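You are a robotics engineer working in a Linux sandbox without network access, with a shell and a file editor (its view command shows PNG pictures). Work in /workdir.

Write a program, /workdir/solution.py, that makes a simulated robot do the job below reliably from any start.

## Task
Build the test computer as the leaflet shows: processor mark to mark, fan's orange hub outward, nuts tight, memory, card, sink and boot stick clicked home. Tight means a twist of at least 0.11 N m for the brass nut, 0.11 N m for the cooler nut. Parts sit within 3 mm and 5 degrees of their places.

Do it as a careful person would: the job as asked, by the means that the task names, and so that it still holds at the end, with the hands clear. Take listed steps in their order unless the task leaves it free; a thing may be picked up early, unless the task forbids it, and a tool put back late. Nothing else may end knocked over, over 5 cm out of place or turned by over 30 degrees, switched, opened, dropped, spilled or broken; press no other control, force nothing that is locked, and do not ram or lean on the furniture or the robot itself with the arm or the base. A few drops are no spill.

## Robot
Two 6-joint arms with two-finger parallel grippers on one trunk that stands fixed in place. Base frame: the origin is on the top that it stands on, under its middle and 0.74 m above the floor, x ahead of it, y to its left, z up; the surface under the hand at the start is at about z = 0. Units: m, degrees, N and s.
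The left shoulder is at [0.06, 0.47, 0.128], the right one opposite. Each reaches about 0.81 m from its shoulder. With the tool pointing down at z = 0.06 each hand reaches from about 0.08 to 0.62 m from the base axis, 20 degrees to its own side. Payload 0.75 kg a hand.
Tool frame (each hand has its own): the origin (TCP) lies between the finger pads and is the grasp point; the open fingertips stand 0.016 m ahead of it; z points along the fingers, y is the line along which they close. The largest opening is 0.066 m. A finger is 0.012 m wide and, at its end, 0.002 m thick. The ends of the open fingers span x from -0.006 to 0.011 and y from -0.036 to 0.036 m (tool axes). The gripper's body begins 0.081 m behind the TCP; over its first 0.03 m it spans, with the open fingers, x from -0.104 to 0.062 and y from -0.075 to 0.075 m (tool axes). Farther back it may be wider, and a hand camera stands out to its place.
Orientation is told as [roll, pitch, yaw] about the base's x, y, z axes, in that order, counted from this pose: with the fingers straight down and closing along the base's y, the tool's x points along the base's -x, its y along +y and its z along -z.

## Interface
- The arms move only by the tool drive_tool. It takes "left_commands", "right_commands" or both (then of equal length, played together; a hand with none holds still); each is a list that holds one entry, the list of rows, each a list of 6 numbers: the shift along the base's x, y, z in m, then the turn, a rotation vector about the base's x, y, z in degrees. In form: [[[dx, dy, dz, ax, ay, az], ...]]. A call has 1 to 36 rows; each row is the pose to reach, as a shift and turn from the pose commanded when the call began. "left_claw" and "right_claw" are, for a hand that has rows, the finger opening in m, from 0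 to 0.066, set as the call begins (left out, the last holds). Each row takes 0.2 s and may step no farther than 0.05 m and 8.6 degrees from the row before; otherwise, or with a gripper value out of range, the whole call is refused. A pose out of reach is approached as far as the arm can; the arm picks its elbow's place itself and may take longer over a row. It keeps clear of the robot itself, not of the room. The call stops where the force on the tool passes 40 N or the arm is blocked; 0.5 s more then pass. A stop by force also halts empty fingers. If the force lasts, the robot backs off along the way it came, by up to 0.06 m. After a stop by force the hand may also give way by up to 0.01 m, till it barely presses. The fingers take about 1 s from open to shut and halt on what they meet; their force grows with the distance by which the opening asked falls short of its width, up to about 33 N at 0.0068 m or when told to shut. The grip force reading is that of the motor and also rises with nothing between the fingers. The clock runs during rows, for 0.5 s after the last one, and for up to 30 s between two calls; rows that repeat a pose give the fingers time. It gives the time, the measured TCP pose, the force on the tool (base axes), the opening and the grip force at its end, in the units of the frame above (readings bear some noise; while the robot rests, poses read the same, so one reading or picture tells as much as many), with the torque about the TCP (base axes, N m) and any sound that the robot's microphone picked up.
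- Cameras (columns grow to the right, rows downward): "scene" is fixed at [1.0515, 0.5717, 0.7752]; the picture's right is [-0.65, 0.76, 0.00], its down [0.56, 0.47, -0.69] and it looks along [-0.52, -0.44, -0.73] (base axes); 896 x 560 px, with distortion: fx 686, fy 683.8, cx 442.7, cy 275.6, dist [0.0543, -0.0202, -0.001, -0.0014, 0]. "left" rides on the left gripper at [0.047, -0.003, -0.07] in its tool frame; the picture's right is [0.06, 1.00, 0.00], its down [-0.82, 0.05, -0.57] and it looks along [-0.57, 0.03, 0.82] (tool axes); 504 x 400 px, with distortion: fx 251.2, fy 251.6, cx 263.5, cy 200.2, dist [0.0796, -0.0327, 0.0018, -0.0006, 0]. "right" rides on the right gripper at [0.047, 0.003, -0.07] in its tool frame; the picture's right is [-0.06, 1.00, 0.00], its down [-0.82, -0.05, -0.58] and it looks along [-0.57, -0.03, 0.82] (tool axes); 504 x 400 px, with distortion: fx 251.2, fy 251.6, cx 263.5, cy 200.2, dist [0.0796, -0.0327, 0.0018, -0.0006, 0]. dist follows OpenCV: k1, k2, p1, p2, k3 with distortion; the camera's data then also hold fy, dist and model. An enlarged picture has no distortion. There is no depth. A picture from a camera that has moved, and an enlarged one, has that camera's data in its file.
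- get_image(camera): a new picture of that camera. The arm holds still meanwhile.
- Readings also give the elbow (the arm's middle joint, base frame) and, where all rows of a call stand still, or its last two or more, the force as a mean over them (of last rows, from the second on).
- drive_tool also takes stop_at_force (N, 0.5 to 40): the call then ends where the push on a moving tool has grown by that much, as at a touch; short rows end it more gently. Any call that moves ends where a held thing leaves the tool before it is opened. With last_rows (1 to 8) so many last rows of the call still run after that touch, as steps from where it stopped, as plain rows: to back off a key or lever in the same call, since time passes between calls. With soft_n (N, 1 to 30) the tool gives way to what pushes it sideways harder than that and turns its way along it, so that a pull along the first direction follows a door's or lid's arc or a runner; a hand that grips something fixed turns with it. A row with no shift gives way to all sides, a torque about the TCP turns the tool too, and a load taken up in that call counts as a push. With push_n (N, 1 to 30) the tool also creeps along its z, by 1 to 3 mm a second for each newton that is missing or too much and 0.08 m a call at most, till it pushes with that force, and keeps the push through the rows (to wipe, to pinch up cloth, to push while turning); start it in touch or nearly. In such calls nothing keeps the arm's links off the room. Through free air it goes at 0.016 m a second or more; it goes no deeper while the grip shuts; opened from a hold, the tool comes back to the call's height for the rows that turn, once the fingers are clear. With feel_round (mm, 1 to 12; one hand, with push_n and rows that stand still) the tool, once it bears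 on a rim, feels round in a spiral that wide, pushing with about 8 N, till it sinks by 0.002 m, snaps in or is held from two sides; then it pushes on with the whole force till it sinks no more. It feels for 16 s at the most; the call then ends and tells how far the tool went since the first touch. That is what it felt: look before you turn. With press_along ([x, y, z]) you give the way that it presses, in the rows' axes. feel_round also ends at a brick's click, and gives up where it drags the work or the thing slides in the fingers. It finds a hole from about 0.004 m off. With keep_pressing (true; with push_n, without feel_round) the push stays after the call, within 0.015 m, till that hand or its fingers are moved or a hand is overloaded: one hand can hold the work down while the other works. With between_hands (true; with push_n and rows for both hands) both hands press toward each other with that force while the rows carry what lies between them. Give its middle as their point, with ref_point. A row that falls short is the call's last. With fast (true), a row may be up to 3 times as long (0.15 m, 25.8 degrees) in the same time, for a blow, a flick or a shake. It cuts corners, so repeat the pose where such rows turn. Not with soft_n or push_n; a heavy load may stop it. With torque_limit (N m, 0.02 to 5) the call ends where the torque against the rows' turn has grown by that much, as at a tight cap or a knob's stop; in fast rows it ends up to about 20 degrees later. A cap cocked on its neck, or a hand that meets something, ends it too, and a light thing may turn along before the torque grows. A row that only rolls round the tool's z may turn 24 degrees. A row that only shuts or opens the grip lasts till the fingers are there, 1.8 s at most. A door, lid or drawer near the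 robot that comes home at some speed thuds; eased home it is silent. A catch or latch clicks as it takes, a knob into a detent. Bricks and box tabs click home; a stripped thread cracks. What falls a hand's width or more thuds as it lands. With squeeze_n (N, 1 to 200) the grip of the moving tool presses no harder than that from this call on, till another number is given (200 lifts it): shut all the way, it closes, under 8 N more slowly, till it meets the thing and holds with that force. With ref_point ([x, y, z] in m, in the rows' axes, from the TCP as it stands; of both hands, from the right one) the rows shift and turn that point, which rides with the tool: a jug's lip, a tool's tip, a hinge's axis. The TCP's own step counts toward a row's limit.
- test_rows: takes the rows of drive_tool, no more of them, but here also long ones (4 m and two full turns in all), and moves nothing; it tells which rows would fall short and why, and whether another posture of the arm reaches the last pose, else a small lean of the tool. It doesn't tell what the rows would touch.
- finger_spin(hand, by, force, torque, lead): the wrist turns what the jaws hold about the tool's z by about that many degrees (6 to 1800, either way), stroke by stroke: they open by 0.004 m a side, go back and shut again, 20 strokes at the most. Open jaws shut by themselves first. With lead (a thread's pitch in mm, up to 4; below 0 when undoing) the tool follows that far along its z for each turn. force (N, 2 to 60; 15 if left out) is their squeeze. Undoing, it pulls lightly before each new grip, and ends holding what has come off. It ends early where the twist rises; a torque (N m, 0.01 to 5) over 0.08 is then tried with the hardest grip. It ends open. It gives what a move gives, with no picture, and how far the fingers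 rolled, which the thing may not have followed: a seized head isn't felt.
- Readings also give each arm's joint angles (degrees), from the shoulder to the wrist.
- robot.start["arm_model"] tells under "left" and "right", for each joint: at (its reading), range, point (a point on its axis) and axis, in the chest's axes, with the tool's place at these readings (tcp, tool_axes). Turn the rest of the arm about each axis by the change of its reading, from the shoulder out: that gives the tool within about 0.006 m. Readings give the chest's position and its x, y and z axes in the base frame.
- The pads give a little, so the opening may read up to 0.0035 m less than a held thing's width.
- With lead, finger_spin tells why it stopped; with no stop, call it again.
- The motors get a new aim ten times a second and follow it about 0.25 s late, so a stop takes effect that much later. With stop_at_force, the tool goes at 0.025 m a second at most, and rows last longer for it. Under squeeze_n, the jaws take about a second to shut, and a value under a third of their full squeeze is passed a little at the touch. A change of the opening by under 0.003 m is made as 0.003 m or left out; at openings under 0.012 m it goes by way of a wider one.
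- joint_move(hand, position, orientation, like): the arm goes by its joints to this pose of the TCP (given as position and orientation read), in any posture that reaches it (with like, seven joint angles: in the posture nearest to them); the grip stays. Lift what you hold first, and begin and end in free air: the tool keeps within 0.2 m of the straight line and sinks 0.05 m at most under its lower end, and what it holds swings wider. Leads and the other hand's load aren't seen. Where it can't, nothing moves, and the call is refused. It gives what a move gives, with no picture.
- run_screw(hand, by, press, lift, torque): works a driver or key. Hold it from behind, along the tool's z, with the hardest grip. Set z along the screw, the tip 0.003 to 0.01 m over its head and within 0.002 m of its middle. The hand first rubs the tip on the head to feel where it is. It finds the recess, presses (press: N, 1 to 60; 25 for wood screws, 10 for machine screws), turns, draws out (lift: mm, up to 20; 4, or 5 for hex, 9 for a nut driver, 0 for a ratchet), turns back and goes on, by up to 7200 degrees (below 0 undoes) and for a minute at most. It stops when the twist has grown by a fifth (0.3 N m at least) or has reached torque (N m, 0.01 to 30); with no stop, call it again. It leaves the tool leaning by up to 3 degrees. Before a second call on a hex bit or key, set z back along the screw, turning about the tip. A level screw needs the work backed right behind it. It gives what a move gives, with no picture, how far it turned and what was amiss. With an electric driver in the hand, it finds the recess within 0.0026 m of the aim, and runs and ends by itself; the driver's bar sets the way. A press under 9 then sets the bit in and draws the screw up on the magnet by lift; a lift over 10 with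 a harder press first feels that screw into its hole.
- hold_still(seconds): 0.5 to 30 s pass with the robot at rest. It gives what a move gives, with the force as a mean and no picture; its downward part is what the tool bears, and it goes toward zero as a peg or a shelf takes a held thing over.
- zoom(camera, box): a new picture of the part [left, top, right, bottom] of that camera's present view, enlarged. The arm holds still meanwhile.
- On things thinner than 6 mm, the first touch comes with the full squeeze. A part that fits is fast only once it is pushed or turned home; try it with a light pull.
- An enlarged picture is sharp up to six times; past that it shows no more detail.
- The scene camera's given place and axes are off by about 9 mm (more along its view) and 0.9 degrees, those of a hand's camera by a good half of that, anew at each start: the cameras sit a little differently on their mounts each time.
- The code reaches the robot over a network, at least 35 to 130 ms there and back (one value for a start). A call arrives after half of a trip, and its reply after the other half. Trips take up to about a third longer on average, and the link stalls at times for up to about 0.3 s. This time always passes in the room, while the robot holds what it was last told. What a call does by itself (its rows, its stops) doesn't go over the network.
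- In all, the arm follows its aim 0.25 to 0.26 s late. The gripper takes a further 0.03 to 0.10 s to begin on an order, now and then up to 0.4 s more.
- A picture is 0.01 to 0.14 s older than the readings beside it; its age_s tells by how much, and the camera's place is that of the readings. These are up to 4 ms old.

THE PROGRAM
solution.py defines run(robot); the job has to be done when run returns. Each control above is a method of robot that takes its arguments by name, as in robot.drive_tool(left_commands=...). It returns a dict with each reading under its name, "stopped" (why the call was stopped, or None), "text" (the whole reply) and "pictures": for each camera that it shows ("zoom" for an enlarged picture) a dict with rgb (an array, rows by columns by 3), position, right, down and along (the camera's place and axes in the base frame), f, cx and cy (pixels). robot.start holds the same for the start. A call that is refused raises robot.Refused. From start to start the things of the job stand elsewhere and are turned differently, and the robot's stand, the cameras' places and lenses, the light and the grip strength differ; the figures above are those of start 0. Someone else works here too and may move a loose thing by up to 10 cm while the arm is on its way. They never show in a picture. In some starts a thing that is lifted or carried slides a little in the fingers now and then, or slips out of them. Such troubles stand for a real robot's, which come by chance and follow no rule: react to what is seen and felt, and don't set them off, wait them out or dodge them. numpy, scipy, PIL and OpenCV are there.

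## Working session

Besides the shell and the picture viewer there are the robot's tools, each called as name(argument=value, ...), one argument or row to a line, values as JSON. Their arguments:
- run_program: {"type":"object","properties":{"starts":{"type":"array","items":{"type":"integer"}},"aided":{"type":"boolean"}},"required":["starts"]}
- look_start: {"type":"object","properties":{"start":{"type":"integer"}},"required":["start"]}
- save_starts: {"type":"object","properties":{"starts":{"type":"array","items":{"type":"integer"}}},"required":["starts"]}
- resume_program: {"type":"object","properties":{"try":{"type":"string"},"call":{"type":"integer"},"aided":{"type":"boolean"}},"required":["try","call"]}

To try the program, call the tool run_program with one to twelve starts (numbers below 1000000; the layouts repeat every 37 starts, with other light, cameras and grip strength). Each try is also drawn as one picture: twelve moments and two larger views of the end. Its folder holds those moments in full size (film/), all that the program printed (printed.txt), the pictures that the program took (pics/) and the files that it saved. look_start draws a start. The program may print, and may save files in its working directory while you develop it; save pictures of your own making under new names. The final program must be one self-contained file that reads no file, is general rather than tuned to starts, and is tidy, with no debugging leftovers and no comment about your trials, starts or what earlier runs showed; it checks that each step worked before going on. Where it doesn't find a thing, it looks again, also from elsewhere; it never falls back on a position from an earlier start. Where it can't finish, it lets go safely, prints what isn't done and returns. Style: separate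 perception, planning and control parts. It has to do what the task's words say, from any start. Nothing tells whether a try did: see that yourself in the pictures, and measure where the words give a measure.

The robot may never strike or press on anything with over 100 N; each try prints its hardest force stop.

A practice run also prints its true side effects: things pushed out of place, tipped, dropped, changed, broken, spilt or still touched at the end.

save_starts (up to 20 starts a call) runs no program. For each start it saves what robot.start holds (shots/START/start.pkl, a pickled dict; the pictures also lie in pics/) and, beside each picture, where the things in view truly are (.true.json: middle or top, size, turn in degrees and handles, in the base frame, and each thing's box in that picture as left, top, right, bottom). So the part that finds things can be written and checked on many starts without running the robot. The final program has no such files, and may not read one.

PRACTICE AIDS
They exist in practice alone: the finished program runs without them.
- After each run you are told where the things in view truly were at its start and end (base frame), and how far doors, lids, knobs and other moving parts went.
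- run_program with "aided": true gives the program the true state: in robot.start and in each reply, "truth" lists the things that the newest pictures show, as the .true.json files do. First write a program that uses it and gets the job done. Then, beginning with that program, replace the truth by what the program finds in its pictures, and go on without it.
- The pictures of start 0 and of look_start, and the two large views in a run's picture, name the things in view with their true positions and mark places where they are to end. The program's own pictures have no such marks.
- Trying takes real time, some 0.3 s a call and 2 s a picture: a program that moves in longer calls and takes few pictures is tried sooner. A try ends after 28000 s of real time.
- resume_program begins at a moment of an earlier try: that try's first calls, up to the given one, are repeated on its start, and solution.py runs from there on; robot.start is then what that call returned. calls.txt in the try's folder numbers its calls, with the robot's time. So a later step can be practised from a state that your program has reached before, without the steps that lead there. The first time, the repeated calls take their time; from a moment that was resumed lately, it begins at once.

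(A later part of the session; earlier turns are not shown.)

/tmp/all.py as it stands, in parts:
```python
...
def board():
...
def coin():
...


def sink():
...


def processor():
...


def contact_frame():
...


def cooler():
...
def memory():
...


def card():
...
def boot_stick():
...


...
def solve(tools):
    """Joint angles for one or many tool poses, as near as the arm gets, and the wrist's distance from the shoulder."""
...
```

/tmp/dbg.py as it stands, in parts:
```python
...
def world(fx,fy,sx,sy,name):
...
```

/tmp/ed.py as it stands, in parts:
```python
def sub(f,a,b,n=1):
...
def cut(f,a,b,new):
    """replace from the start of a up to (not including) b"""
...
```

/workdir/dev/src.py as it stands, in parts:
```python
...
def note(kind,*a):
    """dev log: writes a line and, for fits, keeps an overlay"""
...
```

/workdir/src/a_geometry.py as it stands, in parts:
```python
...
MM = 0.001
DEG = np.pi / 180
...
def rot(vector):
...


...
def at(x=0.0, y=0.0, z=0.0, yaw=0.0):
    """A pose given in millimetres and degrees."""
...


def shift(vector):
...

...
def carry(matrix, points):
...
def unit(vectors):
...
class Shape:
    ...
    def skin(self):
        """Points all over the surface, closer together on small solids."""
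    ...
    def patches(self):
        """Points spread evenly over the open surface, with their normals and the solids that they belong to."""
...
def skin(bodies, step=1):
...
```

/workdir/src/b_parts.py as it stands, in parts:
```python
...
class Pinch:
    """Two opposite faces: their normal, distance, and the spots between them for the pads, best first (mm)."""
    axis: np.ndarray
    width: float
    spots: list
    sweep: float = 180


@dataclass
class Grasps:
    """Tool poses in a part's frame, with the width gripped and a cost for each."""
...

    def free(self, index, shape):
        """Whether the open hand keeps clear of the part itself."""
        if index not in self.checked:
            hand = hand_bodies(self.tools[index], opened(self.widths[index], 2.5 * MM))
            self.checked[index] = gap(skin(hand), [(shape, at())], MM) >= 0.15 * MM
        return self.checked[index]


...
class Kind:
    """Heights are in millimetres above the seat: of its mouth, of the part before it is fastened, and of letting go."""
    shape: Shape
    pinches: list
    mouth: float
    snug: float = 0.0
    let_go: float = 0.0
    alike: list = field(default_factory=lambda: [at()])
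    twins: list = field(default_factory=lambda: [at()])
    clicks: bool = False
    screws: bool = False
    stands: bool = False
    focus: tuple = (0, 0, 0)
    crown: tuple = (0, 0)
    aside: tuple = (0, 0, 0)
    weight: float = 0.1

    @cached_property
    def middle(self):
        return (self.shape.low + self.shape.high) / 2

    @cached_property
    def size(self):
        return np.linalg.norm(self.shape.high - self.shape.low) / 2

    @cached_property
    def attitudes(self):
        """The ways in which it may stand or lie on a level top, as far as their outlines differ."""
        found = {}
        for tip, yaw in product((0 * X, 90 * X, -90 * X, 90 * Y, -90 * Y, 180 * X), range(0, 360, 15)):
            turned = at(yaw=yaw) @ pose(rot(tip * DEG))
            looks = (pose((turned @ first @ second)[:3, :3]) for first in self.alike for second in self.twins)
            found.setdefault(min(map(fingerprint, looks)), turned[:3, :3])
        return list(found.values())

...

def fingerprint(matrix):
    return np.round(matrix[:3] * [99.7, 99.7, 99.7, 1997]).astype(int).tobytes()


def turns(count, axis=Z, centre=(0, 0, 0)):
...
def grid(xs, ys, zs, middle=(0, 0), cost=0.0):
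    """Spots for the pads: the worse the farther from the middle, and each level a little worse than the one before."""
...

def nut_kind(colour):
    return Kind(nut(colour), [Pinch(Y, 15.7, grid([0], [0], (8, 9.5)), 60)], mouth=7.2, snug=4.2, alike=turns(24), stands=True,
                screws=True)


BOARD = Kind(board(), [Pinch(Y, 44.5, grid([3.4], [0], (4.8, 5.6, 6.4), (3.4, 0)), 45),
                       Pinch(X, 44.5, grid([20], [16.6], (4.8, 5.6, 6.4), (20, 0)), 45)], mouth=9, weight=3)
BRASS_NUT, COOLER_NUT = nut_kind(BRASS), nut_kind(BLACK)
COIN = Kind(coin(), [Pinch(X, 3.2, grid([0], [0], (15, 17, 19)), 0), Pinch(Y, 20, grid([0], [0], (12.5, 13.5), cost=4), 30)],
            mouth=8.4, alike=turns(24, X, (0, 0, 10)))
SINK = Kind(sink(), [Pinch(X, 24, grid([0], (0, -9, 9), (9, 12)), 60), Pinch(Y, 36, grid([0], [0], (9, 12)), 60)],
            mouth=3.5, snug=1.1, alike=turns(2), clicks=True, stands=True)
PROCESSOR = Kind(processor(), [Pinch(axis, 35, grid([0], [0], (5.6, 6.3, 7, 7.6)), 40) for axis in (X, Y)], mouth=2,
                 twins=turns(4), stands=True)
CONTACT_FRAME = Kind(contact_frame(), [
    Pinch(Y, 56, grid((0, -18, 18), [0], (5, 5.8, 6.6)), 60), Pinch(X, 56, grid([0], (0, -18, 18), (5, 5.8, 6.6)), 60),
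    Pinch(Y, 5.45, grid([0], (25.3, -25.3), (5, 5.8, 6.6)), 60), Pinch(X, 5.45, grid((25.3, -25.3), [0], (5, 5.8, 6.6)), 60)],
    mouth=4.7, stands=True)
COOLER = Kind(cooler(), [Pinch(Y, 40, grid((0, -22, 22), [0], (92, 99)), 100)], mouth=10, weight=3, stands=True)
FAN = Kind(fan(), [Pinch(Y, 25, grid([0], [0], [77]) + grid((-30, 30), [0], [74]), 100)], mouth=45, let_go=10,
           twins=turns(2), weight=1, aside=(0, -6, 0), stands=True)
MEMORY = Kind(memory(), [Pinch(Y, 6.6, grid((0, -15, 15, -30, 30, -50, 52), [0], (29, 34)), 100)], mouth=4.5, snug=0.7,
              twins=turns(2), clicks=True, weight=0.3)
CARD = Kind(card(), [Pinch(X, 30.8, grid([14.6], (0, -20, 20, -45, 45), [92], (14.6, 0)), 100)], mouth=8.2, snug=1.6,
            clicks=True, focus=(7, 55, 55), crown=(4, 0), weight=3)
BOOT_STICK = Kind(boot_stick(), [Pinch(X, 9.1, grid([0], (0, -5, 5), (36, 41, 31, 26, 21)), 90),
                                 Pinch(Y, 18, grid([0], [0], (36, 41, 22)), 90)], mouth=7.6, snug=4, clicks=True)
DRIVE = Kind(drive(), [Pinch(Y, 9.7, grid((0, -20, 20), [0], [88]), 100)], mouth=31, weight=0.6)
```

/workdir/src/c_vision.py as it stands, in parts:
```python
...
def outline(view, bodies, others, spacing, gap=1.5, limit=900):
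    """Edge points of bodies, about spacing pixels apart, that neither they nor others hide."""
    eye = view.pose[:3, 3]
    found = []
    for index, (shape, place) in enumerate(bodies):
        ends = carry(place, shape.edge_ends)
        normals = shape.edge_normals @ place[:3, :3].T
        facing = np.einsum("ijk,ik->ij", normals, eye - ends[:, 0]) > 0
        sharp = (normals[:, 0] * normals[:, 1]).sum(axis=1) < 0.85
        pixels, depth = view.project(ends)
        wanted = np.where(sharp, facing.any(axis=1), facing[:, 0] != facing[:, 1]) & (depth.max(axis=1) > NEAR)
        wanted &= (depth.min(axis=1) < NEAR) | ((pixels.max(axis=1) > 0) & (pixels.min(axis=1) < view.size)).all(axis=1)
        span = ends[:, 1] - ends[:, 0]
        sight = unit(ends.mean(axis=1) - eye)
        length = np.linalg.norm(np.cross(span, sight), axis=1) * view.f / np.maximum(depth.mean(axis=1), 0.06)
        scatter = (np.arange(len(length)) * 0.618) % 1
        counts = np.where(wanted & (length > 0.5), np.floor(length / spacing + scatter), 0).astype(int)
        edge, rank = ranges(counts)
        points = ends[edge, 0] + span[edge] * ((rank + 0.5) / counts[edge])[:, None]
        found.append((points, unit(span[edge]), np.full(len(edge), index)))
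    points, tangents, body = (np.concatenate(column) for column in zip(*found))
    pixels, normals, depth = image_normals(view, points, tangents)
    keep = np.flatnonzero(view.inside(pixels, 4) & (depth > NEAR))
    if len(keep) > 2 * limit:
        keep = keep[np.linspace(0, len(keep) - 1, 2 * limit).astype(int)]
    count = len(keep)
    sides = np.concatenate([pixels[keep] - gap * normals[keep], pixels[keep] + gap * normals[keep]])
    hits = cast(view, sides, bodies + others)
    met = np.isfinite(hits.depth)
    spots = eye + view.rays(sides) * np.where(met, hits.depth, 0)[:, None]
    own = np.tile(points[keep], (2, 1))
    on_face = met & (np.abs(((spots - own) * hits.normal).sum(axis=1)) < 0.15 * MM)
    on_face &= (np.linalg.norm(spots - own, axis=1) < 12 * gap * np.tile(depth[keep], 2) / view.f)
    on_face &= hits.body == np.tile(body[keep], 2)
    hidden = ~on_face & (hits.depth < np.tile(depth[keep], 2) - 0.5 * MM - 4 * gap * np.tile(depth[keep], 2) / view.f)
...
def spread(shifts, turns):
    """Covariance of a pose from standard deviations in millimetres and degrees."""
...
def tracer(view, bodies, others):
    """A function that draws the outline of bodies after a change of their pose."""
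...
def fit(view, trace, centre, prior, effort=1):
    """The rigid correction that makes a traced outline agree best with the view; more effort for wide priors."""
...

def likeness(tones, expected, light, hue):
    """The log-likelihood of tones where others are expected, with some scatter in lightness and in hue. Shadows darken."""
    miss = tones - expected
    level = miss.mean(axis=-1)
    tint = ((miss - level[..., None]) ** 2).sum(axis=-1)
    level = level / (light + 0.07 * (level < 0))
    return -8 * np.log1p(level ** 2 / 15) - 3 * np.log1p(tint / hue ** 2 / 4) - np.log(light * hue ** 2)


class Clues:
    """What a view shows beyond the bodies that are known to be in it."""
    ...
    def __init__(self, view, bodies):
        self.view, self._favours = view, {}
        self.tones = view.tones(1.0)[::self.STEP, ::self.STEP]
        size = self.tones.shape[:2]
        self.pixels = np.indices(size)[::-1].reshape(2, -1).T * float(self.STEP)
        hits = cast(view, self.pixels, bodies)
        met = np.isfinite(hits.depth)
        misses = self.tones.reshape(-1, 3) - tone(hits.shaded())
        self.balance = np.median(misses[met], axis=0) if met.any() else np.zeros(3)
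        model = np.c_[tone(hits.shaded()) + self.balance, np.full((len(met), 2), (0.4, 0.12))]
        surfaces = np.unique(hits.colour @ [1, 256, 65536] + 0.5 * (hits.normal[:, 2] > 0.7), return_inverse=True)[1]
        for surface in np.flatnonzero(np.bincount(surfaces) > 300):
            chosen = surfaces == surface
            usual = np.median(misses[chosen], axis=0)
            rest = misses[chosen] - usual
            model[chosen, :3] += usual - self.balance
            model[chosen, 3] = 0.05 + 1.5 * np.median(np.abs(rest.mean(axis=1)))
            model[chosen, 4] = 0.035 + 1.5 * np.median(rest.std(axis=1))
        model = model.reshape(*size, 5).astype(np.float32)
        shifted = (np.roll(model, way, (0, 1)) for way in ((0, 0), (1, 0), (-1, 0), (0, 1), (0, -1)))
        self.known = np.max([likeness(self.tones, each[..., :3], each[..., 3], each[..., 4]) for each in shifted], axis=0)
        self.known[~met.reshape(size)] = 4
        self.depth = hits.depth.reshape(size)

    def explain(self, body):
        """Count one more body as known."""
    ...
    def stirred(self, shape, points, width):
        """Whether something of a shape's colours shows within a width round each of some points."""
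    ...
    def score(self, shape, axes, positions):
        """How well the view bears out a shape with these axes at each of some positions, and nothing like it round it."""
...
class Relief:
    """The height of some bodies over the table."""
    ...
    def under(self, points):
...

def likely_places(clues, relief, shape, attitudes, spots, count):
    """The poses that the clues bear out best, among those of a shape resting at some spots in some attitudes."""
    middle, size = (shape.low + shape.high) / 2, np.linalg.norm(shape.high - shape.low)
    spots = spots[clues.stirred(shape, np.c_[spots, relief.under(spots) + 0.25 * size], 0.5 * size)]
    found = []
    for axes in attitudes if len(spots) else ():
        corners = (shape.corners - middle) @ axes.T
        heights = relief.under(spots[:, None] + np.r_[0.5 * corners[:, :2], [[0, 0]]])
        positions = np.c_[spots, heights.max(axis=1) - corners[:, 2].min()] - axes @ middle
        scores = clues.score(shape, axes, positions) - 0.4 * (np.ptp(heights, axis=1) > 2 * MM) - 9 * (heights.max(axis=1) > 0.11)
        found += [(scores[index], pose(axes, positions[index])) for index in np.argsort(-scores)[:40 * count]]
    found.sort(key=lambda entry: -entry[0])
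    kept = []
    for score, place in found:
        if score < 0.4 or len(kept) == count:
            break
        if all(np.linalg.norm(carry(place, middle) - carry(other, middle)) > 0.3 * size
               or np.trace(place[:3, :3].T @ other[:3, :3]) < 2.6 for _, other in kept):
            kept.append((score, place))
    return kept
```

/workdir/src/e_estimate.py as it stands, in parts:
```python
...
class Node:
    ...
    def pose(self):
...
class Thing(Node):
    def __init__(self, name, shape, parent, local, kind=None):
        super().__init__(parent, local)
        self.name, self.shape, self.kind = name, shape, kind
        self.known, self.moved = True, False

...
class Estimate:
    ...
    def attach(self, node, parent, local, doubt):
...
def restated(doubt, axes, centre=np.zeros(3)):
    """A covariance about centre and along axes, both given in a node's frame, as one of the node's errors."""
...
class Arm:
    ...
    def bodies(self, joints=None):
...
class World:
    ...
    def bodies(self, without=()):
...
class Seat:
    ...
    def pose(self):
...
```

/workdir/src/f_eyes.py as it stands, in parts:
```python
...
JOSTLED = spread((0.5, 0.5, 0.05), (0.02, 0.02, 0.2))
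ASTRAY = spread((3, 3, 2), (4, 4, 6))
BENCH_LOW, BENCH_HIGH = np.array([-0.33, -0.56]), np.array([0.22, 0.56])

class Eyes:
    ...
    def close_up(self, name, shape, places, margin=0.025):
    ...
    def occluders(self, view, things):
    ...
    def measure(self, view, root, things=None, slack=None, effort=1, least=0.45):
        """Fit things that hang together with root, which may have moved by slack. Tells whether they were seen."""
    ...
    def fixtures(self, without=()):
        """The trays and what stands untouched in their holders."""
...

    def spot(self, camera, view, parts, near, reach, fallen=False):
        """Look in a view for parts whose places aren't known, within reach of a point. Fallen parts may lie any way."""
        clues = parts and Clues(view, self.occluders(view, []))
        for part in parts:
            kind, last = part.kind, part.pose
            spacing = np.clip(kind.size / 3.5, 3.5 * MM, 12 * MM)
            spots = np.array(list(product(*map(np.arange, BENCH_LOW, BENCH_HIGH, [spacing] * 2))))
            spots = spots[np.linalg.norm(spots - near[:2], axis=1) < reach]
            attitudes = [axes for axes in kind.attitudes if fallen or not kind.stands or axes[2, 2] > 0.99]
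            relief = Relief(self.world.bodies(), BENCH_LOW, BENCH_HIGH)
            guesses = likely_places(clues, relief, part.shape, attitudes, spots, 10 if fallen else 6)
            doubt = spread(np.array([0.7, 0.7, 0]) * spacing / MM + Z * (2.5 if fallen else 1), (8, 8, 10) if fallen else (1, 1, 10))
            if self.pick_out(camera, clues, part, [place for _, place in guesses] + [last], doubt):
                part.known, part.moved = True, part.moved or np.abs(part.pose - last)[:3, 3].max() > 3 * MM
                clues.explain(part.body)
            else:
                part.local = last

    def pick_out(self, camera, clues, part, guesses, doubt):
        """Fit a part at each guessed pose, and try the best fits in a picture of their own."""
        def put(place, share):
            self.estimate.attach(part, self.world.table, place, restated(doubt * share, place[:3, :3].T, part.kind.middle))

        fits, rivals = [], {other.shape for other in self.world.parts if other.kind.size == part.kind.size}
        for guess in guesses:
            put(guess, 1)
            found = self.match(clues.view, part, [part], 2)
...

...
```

```bash
cd /workdir
grep -h REVIEW runs/014*/log.txt | sed -e 's/np.True_/T/g; s/np.False_/F/g; s/  */ /g' | cut -d' ' -f4- | sort | cut -c1-80; grep -c UNSEEN runs/014*/log.txt | tr '\n' ' '
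```

```text
boot stick [F, F] False 4.0 [ 0.7 -0.4 3.9 3.4 2.5 -0.4]
brass nut [T, False] True 0.0 [-0.1 0.2 0.4 -0. -0.3 -0.9]
brass nut [T, False] True 0.0 [-1. 0. 0.2 -0.3 0. 1.6]
brass nut [T, False] True 4.2 [-0.5 -0.3 4.1 -0.4 0.1 0.3]
brass nut [T, False] True 4.2 [-0.6 0. 4.6 -0. -0. -1. ]
brass nut [T, T] True 0.0 [ 0.2 0. 0.1 -0.1 -0.4 -0.5]
brass nut [T, T] True 0.0 [-0. -0.1 -0.1 -0.1 -0.1 0.2]
brass nut [T, T] True 0.0 [-0.2 -0.1 -0.2 -0.2 -0.4 1.4]
brass nut [T, T] True 4.2 [ 0.6 0.4 4.5 0.2 -0.1 1.4]
brass nut [T, T] True 4.2 [-0.1 -0.2 4. -0.6 -0.8 1. ]
brass nut [T, T] True 4.2 [-0.2 -0.1 4.4 0.4 1.1 -0.6]
coin cell [T, T] True 0.0 [ 0.2 -0.5 -0.7 0. 0.5 -0.1]
coin cell [T, T] True 0.0 [-0.1 0.2 -0.4 0. 0.7 0.3]
contact frame [T, T] True 0.0 [ 0.5 0.4 0. 0. -0. 0.3]
contact frame [T, T] True 0.0 [-0.2 -0.4 0.2 -0.4 0. 0.1]
cooler nut [T, False] True 0.0 [ 0.1 -0.6 -0.8 0.2 0.3 -1.3]
cooler nut [T, False] True 0.0 [-0. -0.4 -0.8 0.6 0.2 0.2]
cooler nut [T, False] True 0.0 [-0.1 -0.6 0.2 0.1 -0.3 1. ]
cooler nut [T, False] True 0.0 [-0.1 -0.7 -0.3 -0.5 -0.6 1. ]
cooler nut [T, False] True 4.2 [ 0.1 -0.6 3.3 0.2 -0.1 -0.1]
cooler nut [T, False] True 4.2 [-0.4 -0.4 3.7 0. -0.1 -0.6]
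cooler nut [T, T] True 0.0 [ 0.3 -0.2 -0.6 0.2 -0.7 -0.1]
cooler nut [T, T] True 0.0 [ 0.5 -0.2 -0.4 -0. -0.1 -0. ]
cooler nut [T, T] True 0.0 [-0.2 -0.3 -0.6 0.7 0. 0.5]
cooler nut [T, T] True 4.2 [ 0. -0.2 3.9 -0.1 -0.1 -0.7]
cooler nut [T, T] True 4.2 [ 0.1 -0.1 3.8 -0.9 -0.1 -0. ]
cooler nut [T, T] True 4.2 [ 0.3 0. 4.1 0.4 -0.1 0.8]
cooler nut [T, T] True 4.2 [ 0.6 -0.1 4.4 -0.1 -0. 0.7]
fan [T, T] True 0.0 [-0.3 -0.3 0.7 -0.2 0.2 0.2]
main board [T, T] True 0.0 [ 0.1 -0.2 -0.2 0. 0. -0.2]
main board [T, T] True 0.0 [ 0.3 -0.4 -0. -0.1 -0. -0.1]
main board [T, T] True 0.0 [ 0.3 0.6 -0.1 -0. -0.3 0. ]
main board [T, T] True 0.0 [ 1.7 0.3 -0.9 0.2 0.2 -0.2]
main board [T, T] True 0.0 [-0.1 0.8 -1.8 0.2 0.3 -0.1]
main board [T, T] True 0.0 [-0.3 0. -0.1 0.1 -0.1 -0. ]
main board [T, T] True 0.0 [-0.3 0.3 0.2 -0. -0. -0.1]
main board [T, T] True 0.0 [-0.3 0.7 -1.2 0.1 0.2 -0. ]
main board [T, T] True 0.0 [-0.4 -0.3 -0.2 0. 0. -0.2]
main board [T, T] True 0.0 [-0.6 0.2 -0.3 -0. 0.2 0.2]
main board [T, T] True 0.0 [0. 0.1 0. 0. 0. 0. ]
memory stick [T, F] True 0.7 [ 0.1 -0.1 1.1 1.1 -0.8 0. ]
memory stick [T, F] True 0.7 [ 1.5 0.7 0.2 -0.8 -0.1 0.4]
memory stick [T, T] True 0.7 [ 0.4 0.3 0.6 -0.3 -0.1 0.2]
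memory stick [T, T] True 0.7 [ 0.5 0.8 0.9 0.6 -0.6 0.2]
memory stick [T, T] True 0.7 [ 0.5 1.2 -0.4 0.8 -0.3 0.4]
memory stick [T, T] True 0.7 [0.1 0.1 0.3 0.1 0. 0.2]
processor [T, T] True 0.0 [ 0.2 0.1 0.4 -0.3 0.5 0.2]
processor [T, T] True 0.0 [-0. -0.1 0.1 0.1 0. 0.3]
processor [T, T] True 0.0 [-0. -0.3 0.3 0.2 0.2 0.1]
slim drive [T, T] False 0.0 [ 2.1 1.4 -0.8 0.4 -0.9 -0. ]
slim drive [T, T] False 0.0 [ 2.3 0.7 0.8 0. -1.4 0.2]
slim drive [T, T] True 0.0 [ 0.2 0.1 0. -0.1 0.3 0. ]
slim drive [T, T] True 0.0 [ 0.3 0. -0.5 0. -0.1 0.9]
slim drive [T, T] True 0.0 [ 1. 0.3 -0.9 -0. -0.6 0.5]
slim drive [T, T] True 0.0 [ 1.8 1.2 -1.1 0.3 -0.7 0.2]
slim drive [T, T] True 0.0 [-0. -0. -0.2 -0. 0.3 -0.3]
tower cooler [T, F] True 0.0 [-0.6 -0.6 1.2 0. -0.2 -0.2]
tower cooler [T, F] True 0.0 [-1. 0.2 0.3 0.1 0. -0.4]
tower cooler [T, T] True 0.0 [ 0.6 0.8 0.4 0.1 -0.2 -0.4]
tower cooler [T, T] True 0.0 [ 0.6 1.2 0.6 0.1 -0.3 0. ]
tower cooler [T, T] True 0.0 [ 1.1 0.4 0.4 0. -0. -0.1]
tower cooler [T, T] True 0.0 [ 1.5 0.1 1.2 -0.2 -0.1 0.1]
video card [T, T] True 1.6 [ 0.6 0.1 1.5 -0.4 -0. 0. ]
video card [T, T] True 1.6 [-0. -0.1 0.8 -0.1 0.2 0.1]
runs/014_start111/log.txt:0 runs/014_start113/log.txt:0 runs/014_start114/log.txt:0 runs/014_start115/log.txt:0 runs/014_start116/log.txt:0 runs/014_start117/log.txt:0 runs/014_start118/log.txt:0 runs/014_start119/log.txt:0 runs/014_start120/log.txt:0 runs/014_start121/log.txt:0 runs/014_start123/log.txt:1 runs/014_start124/log.txt:0 
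```

```bash
cd /workdir; cp -r src bak/src_014; cat > /tmp/e1.py <<'EOF'
from ed import *
V='src/c_vision.py'
sub(V,'''def likeness(tones''','''def fit_in_all(sights, shape, place, prior):
    """Fit a shape in several views in turn, twice over. Tells its pose, the doubt left and a last fit from each view."""
    def fit_in(sight, doubt, effort):
        centre = carry(place, (shape.low + shape.high) / 2)
        return fit(sight.view, tracer(sight.view, [(shape, place)], sight.bodies), centre, doubt + spread(0.7, 0.3), effort)

    for doubt, effort in ((prior, 2), (prior / 4, 1)):
        for sight in sights:
            found = fit_in(sight, doubt, effort)
            if found.count >= 25 and found.support > 0.35:
                place = found.change @ place
                doubt = np.linalg.inv(np.linalg.inv(doubt) + np.linalg.solve(np.eye(6) + found.information @ spread(1, 1.5),
                                                                             found.information))
    return place, doubt, [fit_in(sight, spread(0.3, 0.3), 1) for sight in sights]


def likeness(tones''')
sub(V,'self.view, self._favours = view, {}','self.view, self.bodies, self._favours = view, bodies, {}')
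cut(V,'def likely_places(','    found.sort(key','''def resting(relief, shape, axes, spots, tilts):
    """How a shape comes to rest over each of some spots: for each tilt, its axes, its positions and whether they are uneven."""
    middle = (shape.low + shape.high) / 2
    points = np.concatenate([shape.patches[0], shape.skin[::len(shape.skin) // 60 + 1]]) - middle
    turned = [rot(tilt) @ axes for tilt in tilts]
    levels, uneven = [], []
    for each in turned:
        offsets = points @ each.T
        grounds = relief.under(spots[:, None] + 0.85 * offsets[:, :2])
        levels.append((grounds - offsets[:, 2]).max(axis=1))
        uneven.append(np.ptp(grounds, axis=1) > 2 * MM)
    lowest = np.argmin(np.array(levels) + 0.004 * np.linalg.norm(tilts, axis=1)[:, None], axis=0)
    for index in np.unique(np.r_[0, lowest]):
        chosen = (lowest == index) | (index == 0)
        yield turned[index], np.c_[spots, levels[index]][chosen] - turned[index] @ middle, uneven[index][chosen]


def likely_places(clues, relief, shape, attitudes, tilts, spots, count):
    """The poses that the clues bear out best, among those of a shape resting at some spots in some attitudes."""
    middle, size = (shape.low + shape.high) / 2, np.linalg.norm(shape.high - shape.low)
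    spots = spots[clues.stirred(shape, np.c_[spots, relief.under(spots) + 0.25 * size], 0.5 * size)]
    found = []
    for attitude in attitudes if len(spots) else ():
        for axes, positions, uneven in resting(relief, shape, attitude, spots, tilts):
            scores = clues.score(shape, axes, positions) - 0.4 * uneven - 9 * (positions[:, 2] > 0.15)
            found += [(scores[index], pose(axes, positions[index])) for index in np.argsort(-scores)[:20 * count]
                      if scores[index] > 0.4]
''')
sub(V,'if score < 0.4 or len(kept) == count:','if len(kept) == count:')
sub(V,'''for _, other in kept):
            kept.append((score, place))''','''for other in kept):
            kept.append(place)''')
sub(V,'for score, place in found:','for _, place in found:')

P='src/b_parts.py'
sub(P,'''    def free(self, index, shape):''','''    @staticmethod
    def listed(entries):
        """Grasps from a list of (tool, width, cost), without repeats."""
        found = {fingerprint(entry[0]): entry for entry in reversed(entries)}
        return Grasps(*map(np.array, zip(*found.values()))) if found else None

    def free(self, index, shape):''')
sub(P,'''    """Heights are in millimetres above the seat: of its mouth, of the part before it is fastened, and of letting go."""
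    shape: Shape
    pinches: list
''','''    """Heights are in millimetres above the seat: of its mouth, of the part before it is fastened, and of letting go.
    Pinches serve while it is upright, holds when it has fallen."""
    shape: Shape
    pinches: list
    holds: list
''')
sub(P,'''    weight: float = 0.1
''','''    weight: float = 0.1
    play: float = 0.0
''')
sub(P,'''        """The ways in which it may stand or lie on a level top, as far as their outlines differ."""''','''        """The ways in which it stands or lies steadily on a level top, as far as their outlines differ."""''')
sub(P,'''            found.setdefault(min(map(fingerprint, looks)), turned[:3, :3])
''','''            extent = np.abs(pose(rot(tip * DEG))[:3, :3]) @ (self.shape.high - self.shape.low)
            if extent[:2].min() > 0.24 * extent[2]:
                found.setdefault(min(map(fingerprint, looks)), turned[:3, :3])
''')
cut(P,'''        found = {}
        for pinch in self.pinches:''','def fingerprint','''        found = []
        for pinch in self.pinches:
            inward = -Z if abs(pinch.axis[2]) < 0.5 else X
            for tool, cost in pinch.tools(inward):
                found += [(turn @ tool, pinch.width * MM, cost) for turn in self.alike]
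        return Grasps.listed(found)

    def lying_grasps(self, place):
        """Grasps from above on a part that lies any way: deep enough to reach its faces, yet clear of what it lies on."""
        found = []
        for hold, turn in product(self.holds, self.alike):
            down = -(place @ turn)[2, :3]
            if abs(hold.axis @ down) > 0.8:
                continue
            floor = (self.shape.skin @ down).max()
            for tool, cost in hold.tools(unit(down - hold.axis * (hold.axis @ down))):
                lowest = (carry(tool, TIP) @ down).max() + abs(hold.axis @ down) * hold.width * MM / 2
                for lift in max(lowest - floor + 0.8 * MM, 0) + np.array([0, 2.5 * MM]):
                    if lift * (tool[:3, 2] @ down) < 4.9 * MM and lift * abs(tool[:3, 0] @ down) < 3 * MM:
                        found.append((turn @ shift(-lift * down) @ tool, hold.width * MM, cost + 4 + lift / MM))
        return Grasps.listed(found)


''')
sub(P,'''    sweep: float = 180

''','''    sweep: float = 60

    def tools(self, inward):
        """Tool poses with their costs, leaning about the line between the pads by up to the sweep from a direction."""
        angles = [angle for angle in np.arange(-180, 180, 7.5) if abs(angle) <= self.sweep]
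        for (*spot, cost), angle, side in product(self.spots, angles, (1, -1)):
            along, across = rot(self.axis * angle * DEG) @ inward, side * self.axis
            axes = np.c_[np.cross(across, along), across, along]
            yield pose(axes, np.array(spot) * MM - axes @ PAD), cost

''')
cut(P,'def nut_kind','DRIVE = Kind','''def nut_kind(colour):
    return Kind(nut(colour), [Pinch(Y, 15.7, grid([0], [0], (8, 9.5)))],
                [Pinch(Y, 15.7, grid([0], [0], [7.9])), Pinch(Z, 12.9, grid([0], [0], [6.45]))],
                mouth=7.2, snug=4.2, alike=turns(24), stands=True, screws=True)


BOARD = Kind(board(), [Pinch(Y, 44.5, grid([3.4], [0], (4.8, 5.6, 6.4), (3.4, 0)), 45),
                       Pinch(X, 44.5, grid([20], [16.6], (4.8, 5.6, 6.4), (20, 0)), 45)], [], mouth=9, weight=3)
BRASS_NUT, COOLER_NUT = nut_kind(BRASS), nut_kind(BLACK)
COIN = Kind(coin(), [Pinch(X, 3.2, grid([0], [0], (15, 17, 19)), 0)], [Pinch(Y, 20, grid([0], [0], [10]))],
            mouth=8.4, alike=turns(24, X, (0, 0, 10)), play=4.5)
SINK = Kind(sink(), [Pinch(X, 24, grid([0], (0, -9, 9), (9, 12))), Pinch(Y, 36, grid([0], [0], (9, 12)))],
            [Pinch(axis, width, grid([0], [0], [8.5])) for axis, width in ((X, 24), (Y, 36), (Z, 17))],
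            mouth=3.5, snug=1.1, alike=turns(2), clicks=True, stands=True)
PROCESSOR = Kind(processor(), [Pinch(axis, 35, grid([0], [0], (5.6, 6.3, 7, 7.6)), 40) for axis in (X, Y)],
                 [Pinch(axis, 35, grid([0], [0], [2.3])) for axis in (X, Y)], mouth=2, twins=turns(4), stands=True)
CONTACT_FRAME = Kind(
    contact_frame(),
    [Pinch(Y, 56, grid((0, -18, 18), [0], (5, 5.8, 6.6))), Pinch(X, 56, grid([0], (0, -18, 18), (5, 5.8, 6.6))),
     Pinch(Y, 5.45, grid([0], (25.3, -25.3), (5, 5.8, 6.6))), Pinch(X, 5.45, grid((25.3, -25.3), [0], (5, 5.8, 6.6)))],
    [Pinch(Y, 5.45, grid((0, -15, 15), (25.3, -25.3), [3.25])), Pinch(X, 5.45, grid((25.3, -25.3), (0, -15, 15), [3.25])),
     Pinch(Z, 6.5, grid((25.3, -25.3), (25.3, 0, -25.3), [3.25]) + grid([0], (25.3, -25.3), [3.25]))],
    mouth=4.7, stands=True)
COOLER = Kind(cooler(), [Pinch(Y, 40, grid((0, -22, 22), [0], (92, 99)), 100)],
              [Pinch(Y, 40, grid((-28, 28), [0], (80, 95))), Pinch(X, 18.2, grid([0], (-50, 50), [9.5])),
               Pinch(X, 35.6, grid([0], (-12, 12), [4]))], mouth=10, weight=3, stands=True)
FAN = Kind(fan(), [Pinch(Y, 25, grid([0], [0], [77]) + grid((-30, 30), [0], [74]), 100)],
           [Pinch(Y, 25, grid((-35, 0, 35), [0], (75, 5)) + grid((-35, 35), [0], [40]))],
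           mouth=45, let_go=10, twins=turns(2), weight=1, aside=(0, -6, 0), stands=True)
MEMORY = Kind(memory(), [Pinch(Y, 6.6, grid((0, -15, 15, -30, 30, -50, 52), [0], (29, 34)), 100)],
              [Pinch(Y, 6.6, grid((0, -25, 25, -52, 52), [0], (30, 17))), Pinch(Z, 40, grid((0, -20, 20, -40, 40), [0], [20]))],
              mouth=4.5, snug=0.7, twins=turns(2), clicks=True, weight=0.3)
CARD = Kind(card(), [Pinch(X, 30.8, grid([14.6], (0, -20, 20, -45, 45), [92], (14.6, 0)), 100)],
            [Pinch(X, 30.8, grid([14.6], (0, -35, 35, -70, 80), (95, 22), (14.6, 0)) + grid([14.6], (-70, 80), [58], (14.6, 0)))],
            mouth=8.2, snug=1.6, clicks=True, focus=(7, 55, 55), crown=(4, 0), weight=3)
BOOT_STICK = Kind(boot_stick(), [Pinch(X, 9.1, grid([0], (0, -5, 5), (36, 41, 31, 26, 21)), 90),
                                 Pinch(Y, 18, grid([0], [0], (36, 41, 22)), 90)],
                  [Pinch(axis, width, grid([0], [0], (28, 38, 18))) for axis, width in ((X, 9.1), (Y, 18))],
                  mouth=7.6, snug=4, clicks=True)
''')
sub(P,'''[88]), 100)], mouth=31, weight=0.6)''','''[88]), 100)],
             [Pinch(Y, 9.7, grid((-28, 0, 28), [0], (92, 8)) + grid((-28, 28), [0], [50]))], mouth=31, weight=0.6)''')

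E='src/e_estimate.py'
sub(E,'self.known, self.moved = True, False','self.known, self.moved, self.haunts = True, False, [local]')

F='src/f_eyes.py'
sub(F,'''BENCH_LOW, BENCH_HIGH =''','''TUMBLED = spread((4, 4, 4), (9, 9, 10))
TILTS = np.array([0 * X] + [rot(Z * turn * DEG) @ X * tilt * DEG for tilt in (8, 18, 30, 45) for turn in range(0, 360, 45)])
BENCH_LOW, BENCH_HIGH =''')
cut(F,'    def spot(self','    def pick_out','''    def guesses(self, clues, part, near, reach, fallen):
        """Poses that a view suggests for a part within reach of a point. Fallen parts may lie any way."""
        kind, spacing = part.kind, np.clip(part.kind.size / 3.5, 3.5 * MM, 12 * MM)
        spots = np.array(list(product(*map(np.arange, BENCH_LOW, BENCH_HIGH, [spacing] * 2))))
        spots = spots[np.linalg.norm(spots - near[:2], axis=1) < reach]
        attitudes = [axes for axes in kind.attitudes if fallen or not kind.stands or axes[2, 2] > 0.99]
        relief = Relief(self.world.bodies([part]), BENCH_LOW, BENCH_HIGH)
        found = likely_places(clues, relief, part.shape, attitudes, TILTS if fallen else TILTS[:1], spots, 10 if fallen else 6)
        doubt = spread(np.array([0.7, 0.7, 0]) * spacing / MM + Z * (2.5 if fallen else 1), (8, 8, 10) if fallen else (1, 1, 10))
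        return found + [place for place in part.haunts if np.linalg.norm(place[:2, 3] - near[:2]) < reach + kind.size], doubt

    def spot(self, camera, view, parts, near, reach, fallen=False, ruled_out=()):
        """Look in a view for parts whose places aren't known, but not at points that have been ruled out."""
        clues = parts and Clues(view, self.occluders(view, []))
        for part in parts:
            last = part.pose
            guesses, doubt = self.guesses(clues, part, near, reach, fallen)
            guesses = [place for place in guesses if all(
                np.linalg.norm(carry(place, part.kind.middle) - point) > 0.012 for point in ruled_out)]
            if self.pick_out(camera, clues, part, guesses, doubt):
                part.known, part.moved = True, part.moved or np.abs(part.pose - last)[:3, 3].max() > 3 * MM
                clues.explain(part.body)
            else:
                part.local = last

    def sight_of(self, camera, part):
        """A picture of where a part seems to lie, with the camera's place put right by the things round it."""
        view = self.close_up(camera, part.shape, [part.pose], 0.045)
        self.measure(view, self.world.table, self.fixtures([part]))
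        self.measure(view, self.world.frame, slack=JOSTLED)
        return Clues(view, self.occluders(view, [part]))

    def locate(self, part, sights):
        """Settle from several pictures how a part lies. Tells whether they bear it out."""
        def merit(place, _, fits):
            weights = np.sqrt([found.count for found in fits]) + 1e-6
            colours = [sight.score(part.shape, place[:3, :3], place[None, :3, 3])[0] for sight in sights]
            return (np.average([found.support for found in fits], weights=weights), np.average(colours, weights=weights),
                    sum(found.count >= 25 and found.support > 0.42 for found in fits))

        guesses = [part.pose]
        for sight in sights[:2]:
            guesses += self.guesses(sight, part, part.middle, 0.015 + 0.3 * part.kind.size, True)[0]
        guesses = [place for index, place in enumerate(guesses) if not any(np.allclose(place, other) for other in guesses[:index])]
        results = [fit_in_all(sights, part.shape, place, TUMBLED) for place in guesses]
        merits = [merit(*result) for result in results]
        best = np.argmax([support + 0.12 * colours for support, colours, _ in merits])
        (place, doubt, _), (support, colours, witnesses) = results[best], merits[best]
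        note("locate", part.name, len(guesses), best, support, colours, witnesses, dd(at(), place))
        self.estimate.attach(part, self.world.table, place, restated(doubt + spread(0.7, 0.5), place[:3, :3].T, part.kind.middle))
        return support > 0.46 and colours > 0.2 and witnesses >= 2

''')
EOF
./py /tmp/e1.py; cat dev/ed.py; grep -n "def upright" -A8 src/a_geometry.py
```

```text
def sub(f,a,b,n=1):
    f='/workdir/src/'+f if not f.startswith('/') else f
    s=open(f).read(); assert s.count(a)>=1,(f,a); assert n!=1 or s.count(a)==1,(f,a,s.count(a)); open(f,'w').write(s.replace(a,b))
def cut(f,a,b,new):
    """replace from the start of a up to (not including) b"""
    f='/workdir/src/'+f; s=open(f).read(); assert s.count(a)==1,(f,a,s.count(a)); i=s.index(a); j=len(s) if b is None else s.index(b,i+1); open(f,'w').write(s[:i]+new+s[j:])
81:def upright(place, model):
82-    """A pose at the height and tilt of a model pose, with the position and heading of another."""
83-    move, turn = difference(model, place)
84-    return pose(rot(Z * turn[2]) @ model[:3, :3], model[:3, 3] + move * [1, 1, 0])
85-
86-
87-def ranges(counts):
88-    """For counts [2, 3]: the owners [0, 0, 1, 1, 1] and the ranks [0, 1, 0, 1, 2]."""
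89-    owner = np.repeat(np.arange(len(counts)), counts)Traceback (most recent call last):
  File "/tmp/e1.py", line 3, in <module>
    sub(V,'''def likeness(tones''','''def fit_in_all(sights, shape, place, prior):
    ~~~^^^^^^^^^^^^^^^^^^^^^^^^^^^^^^^^^^^^^^^^^^^^^^^^^^^^^^^^^^^^^^^^^^^^^^^^^^^
        """Fit a shape in several views in turn, twice over. Tells its pose, the doubt left and a last fit from each view."""
        ^^^^^^^^^^^^^^^^^^^^^^^^^^^^^^^^^^^^^^^^^^^^^^^^^^^^^^^^^^^^^^^^^^^^^^^^^^^^^^^^^^^^^^^^^^^^^^^^^^^^^^^^^^^^^^^^^^^^^
    ...<13 lines>...
    
    
    def likeness(tones''')
    ^^^^^^^^^^^^^^^^^^^^^^
  File "/tmp/ed.py", line 3, in sub
    s=open(f).read(); assert s.count(a)>=1,(f,a); assert n!=1 or s.count(a)==1,(f,a,s.count(a)); open(f,'w').write(s.replace(a,b))
      ~~~~^^^
FileNotFoundError: [Errno 2] No such file or directory: '/workdir/src/src/c_vision.py'
```

```bash
cd /workdir; ls; wc -l src/*.py dev/*.py; cat solution.py; cat /tmp/e1.py | wc
```

```text
bak
data
dev
lg
pics
py
runs
shots
solution.py
src
start0
   231 src/a_geometry.py
   218 src/b_models.py
   123 src/b_parts.py
   489 src/c_vision.py
    77 src/d_kinematics.py
   233 src/e_estimate.py
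   147 src/f_eyes.py
   472 src/g_planning.py
   214 src/h_control.py
   392 src/i_skills.py
   200 src/j_job.py
    45 dev/ba.py
     6 dev/ed.py
    26 dev/feas.py
    21 dev/fing.py
    12 dev/he.py
    26 dev/kin.py
    35 dev/lib.py
    86 dev/mfit.py
    42 dev/model0.py
    18 dev/model1.py
    56 dev/model2.py
    18 dev/mosaic.py
     9 dev/rec.py
    21 dev/servo.py
    19 dev/servo2.py
    96 dev/src.py
  3332 total
import sys,os,traceback; sys.path.insert(0,'/workdir/dev')
from src import *
G1,G2,G3,G4=[0,1,2,14],[0,3,4,5,6,7,10],[0,7,8,9],[0,11,12,13,15,16,17]
PLAN={113:G1,114:G2,115:G3,116:G4,111:G2,117:G1,118:G4,119:G3,120:G2,121:G4,123:G3,124:G1}
def run(robot):
    robot,n,J=begin(robot)
    try: J.survey()
    except Exception as e: log('FAILED survey',traceback.format_exc()[-700:]); print('survey',repr(e)); return
    for i in PLAN[n]:
        log('=====',i,J.steps[i].title)
        try: J.carry_out(J.steps[i])
        except Exception as e:
            log('FAILED',traceback.format_exc()[-700:]); print(i,repr(e))
            try: J.finish()
            except Exception: log('FAILED finish',traceback.format_exc()[-700:]); return
            if i==0: return
        if robot.t>1100: break
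    log('===== end'); J.finish()
    222    1770   14136
```

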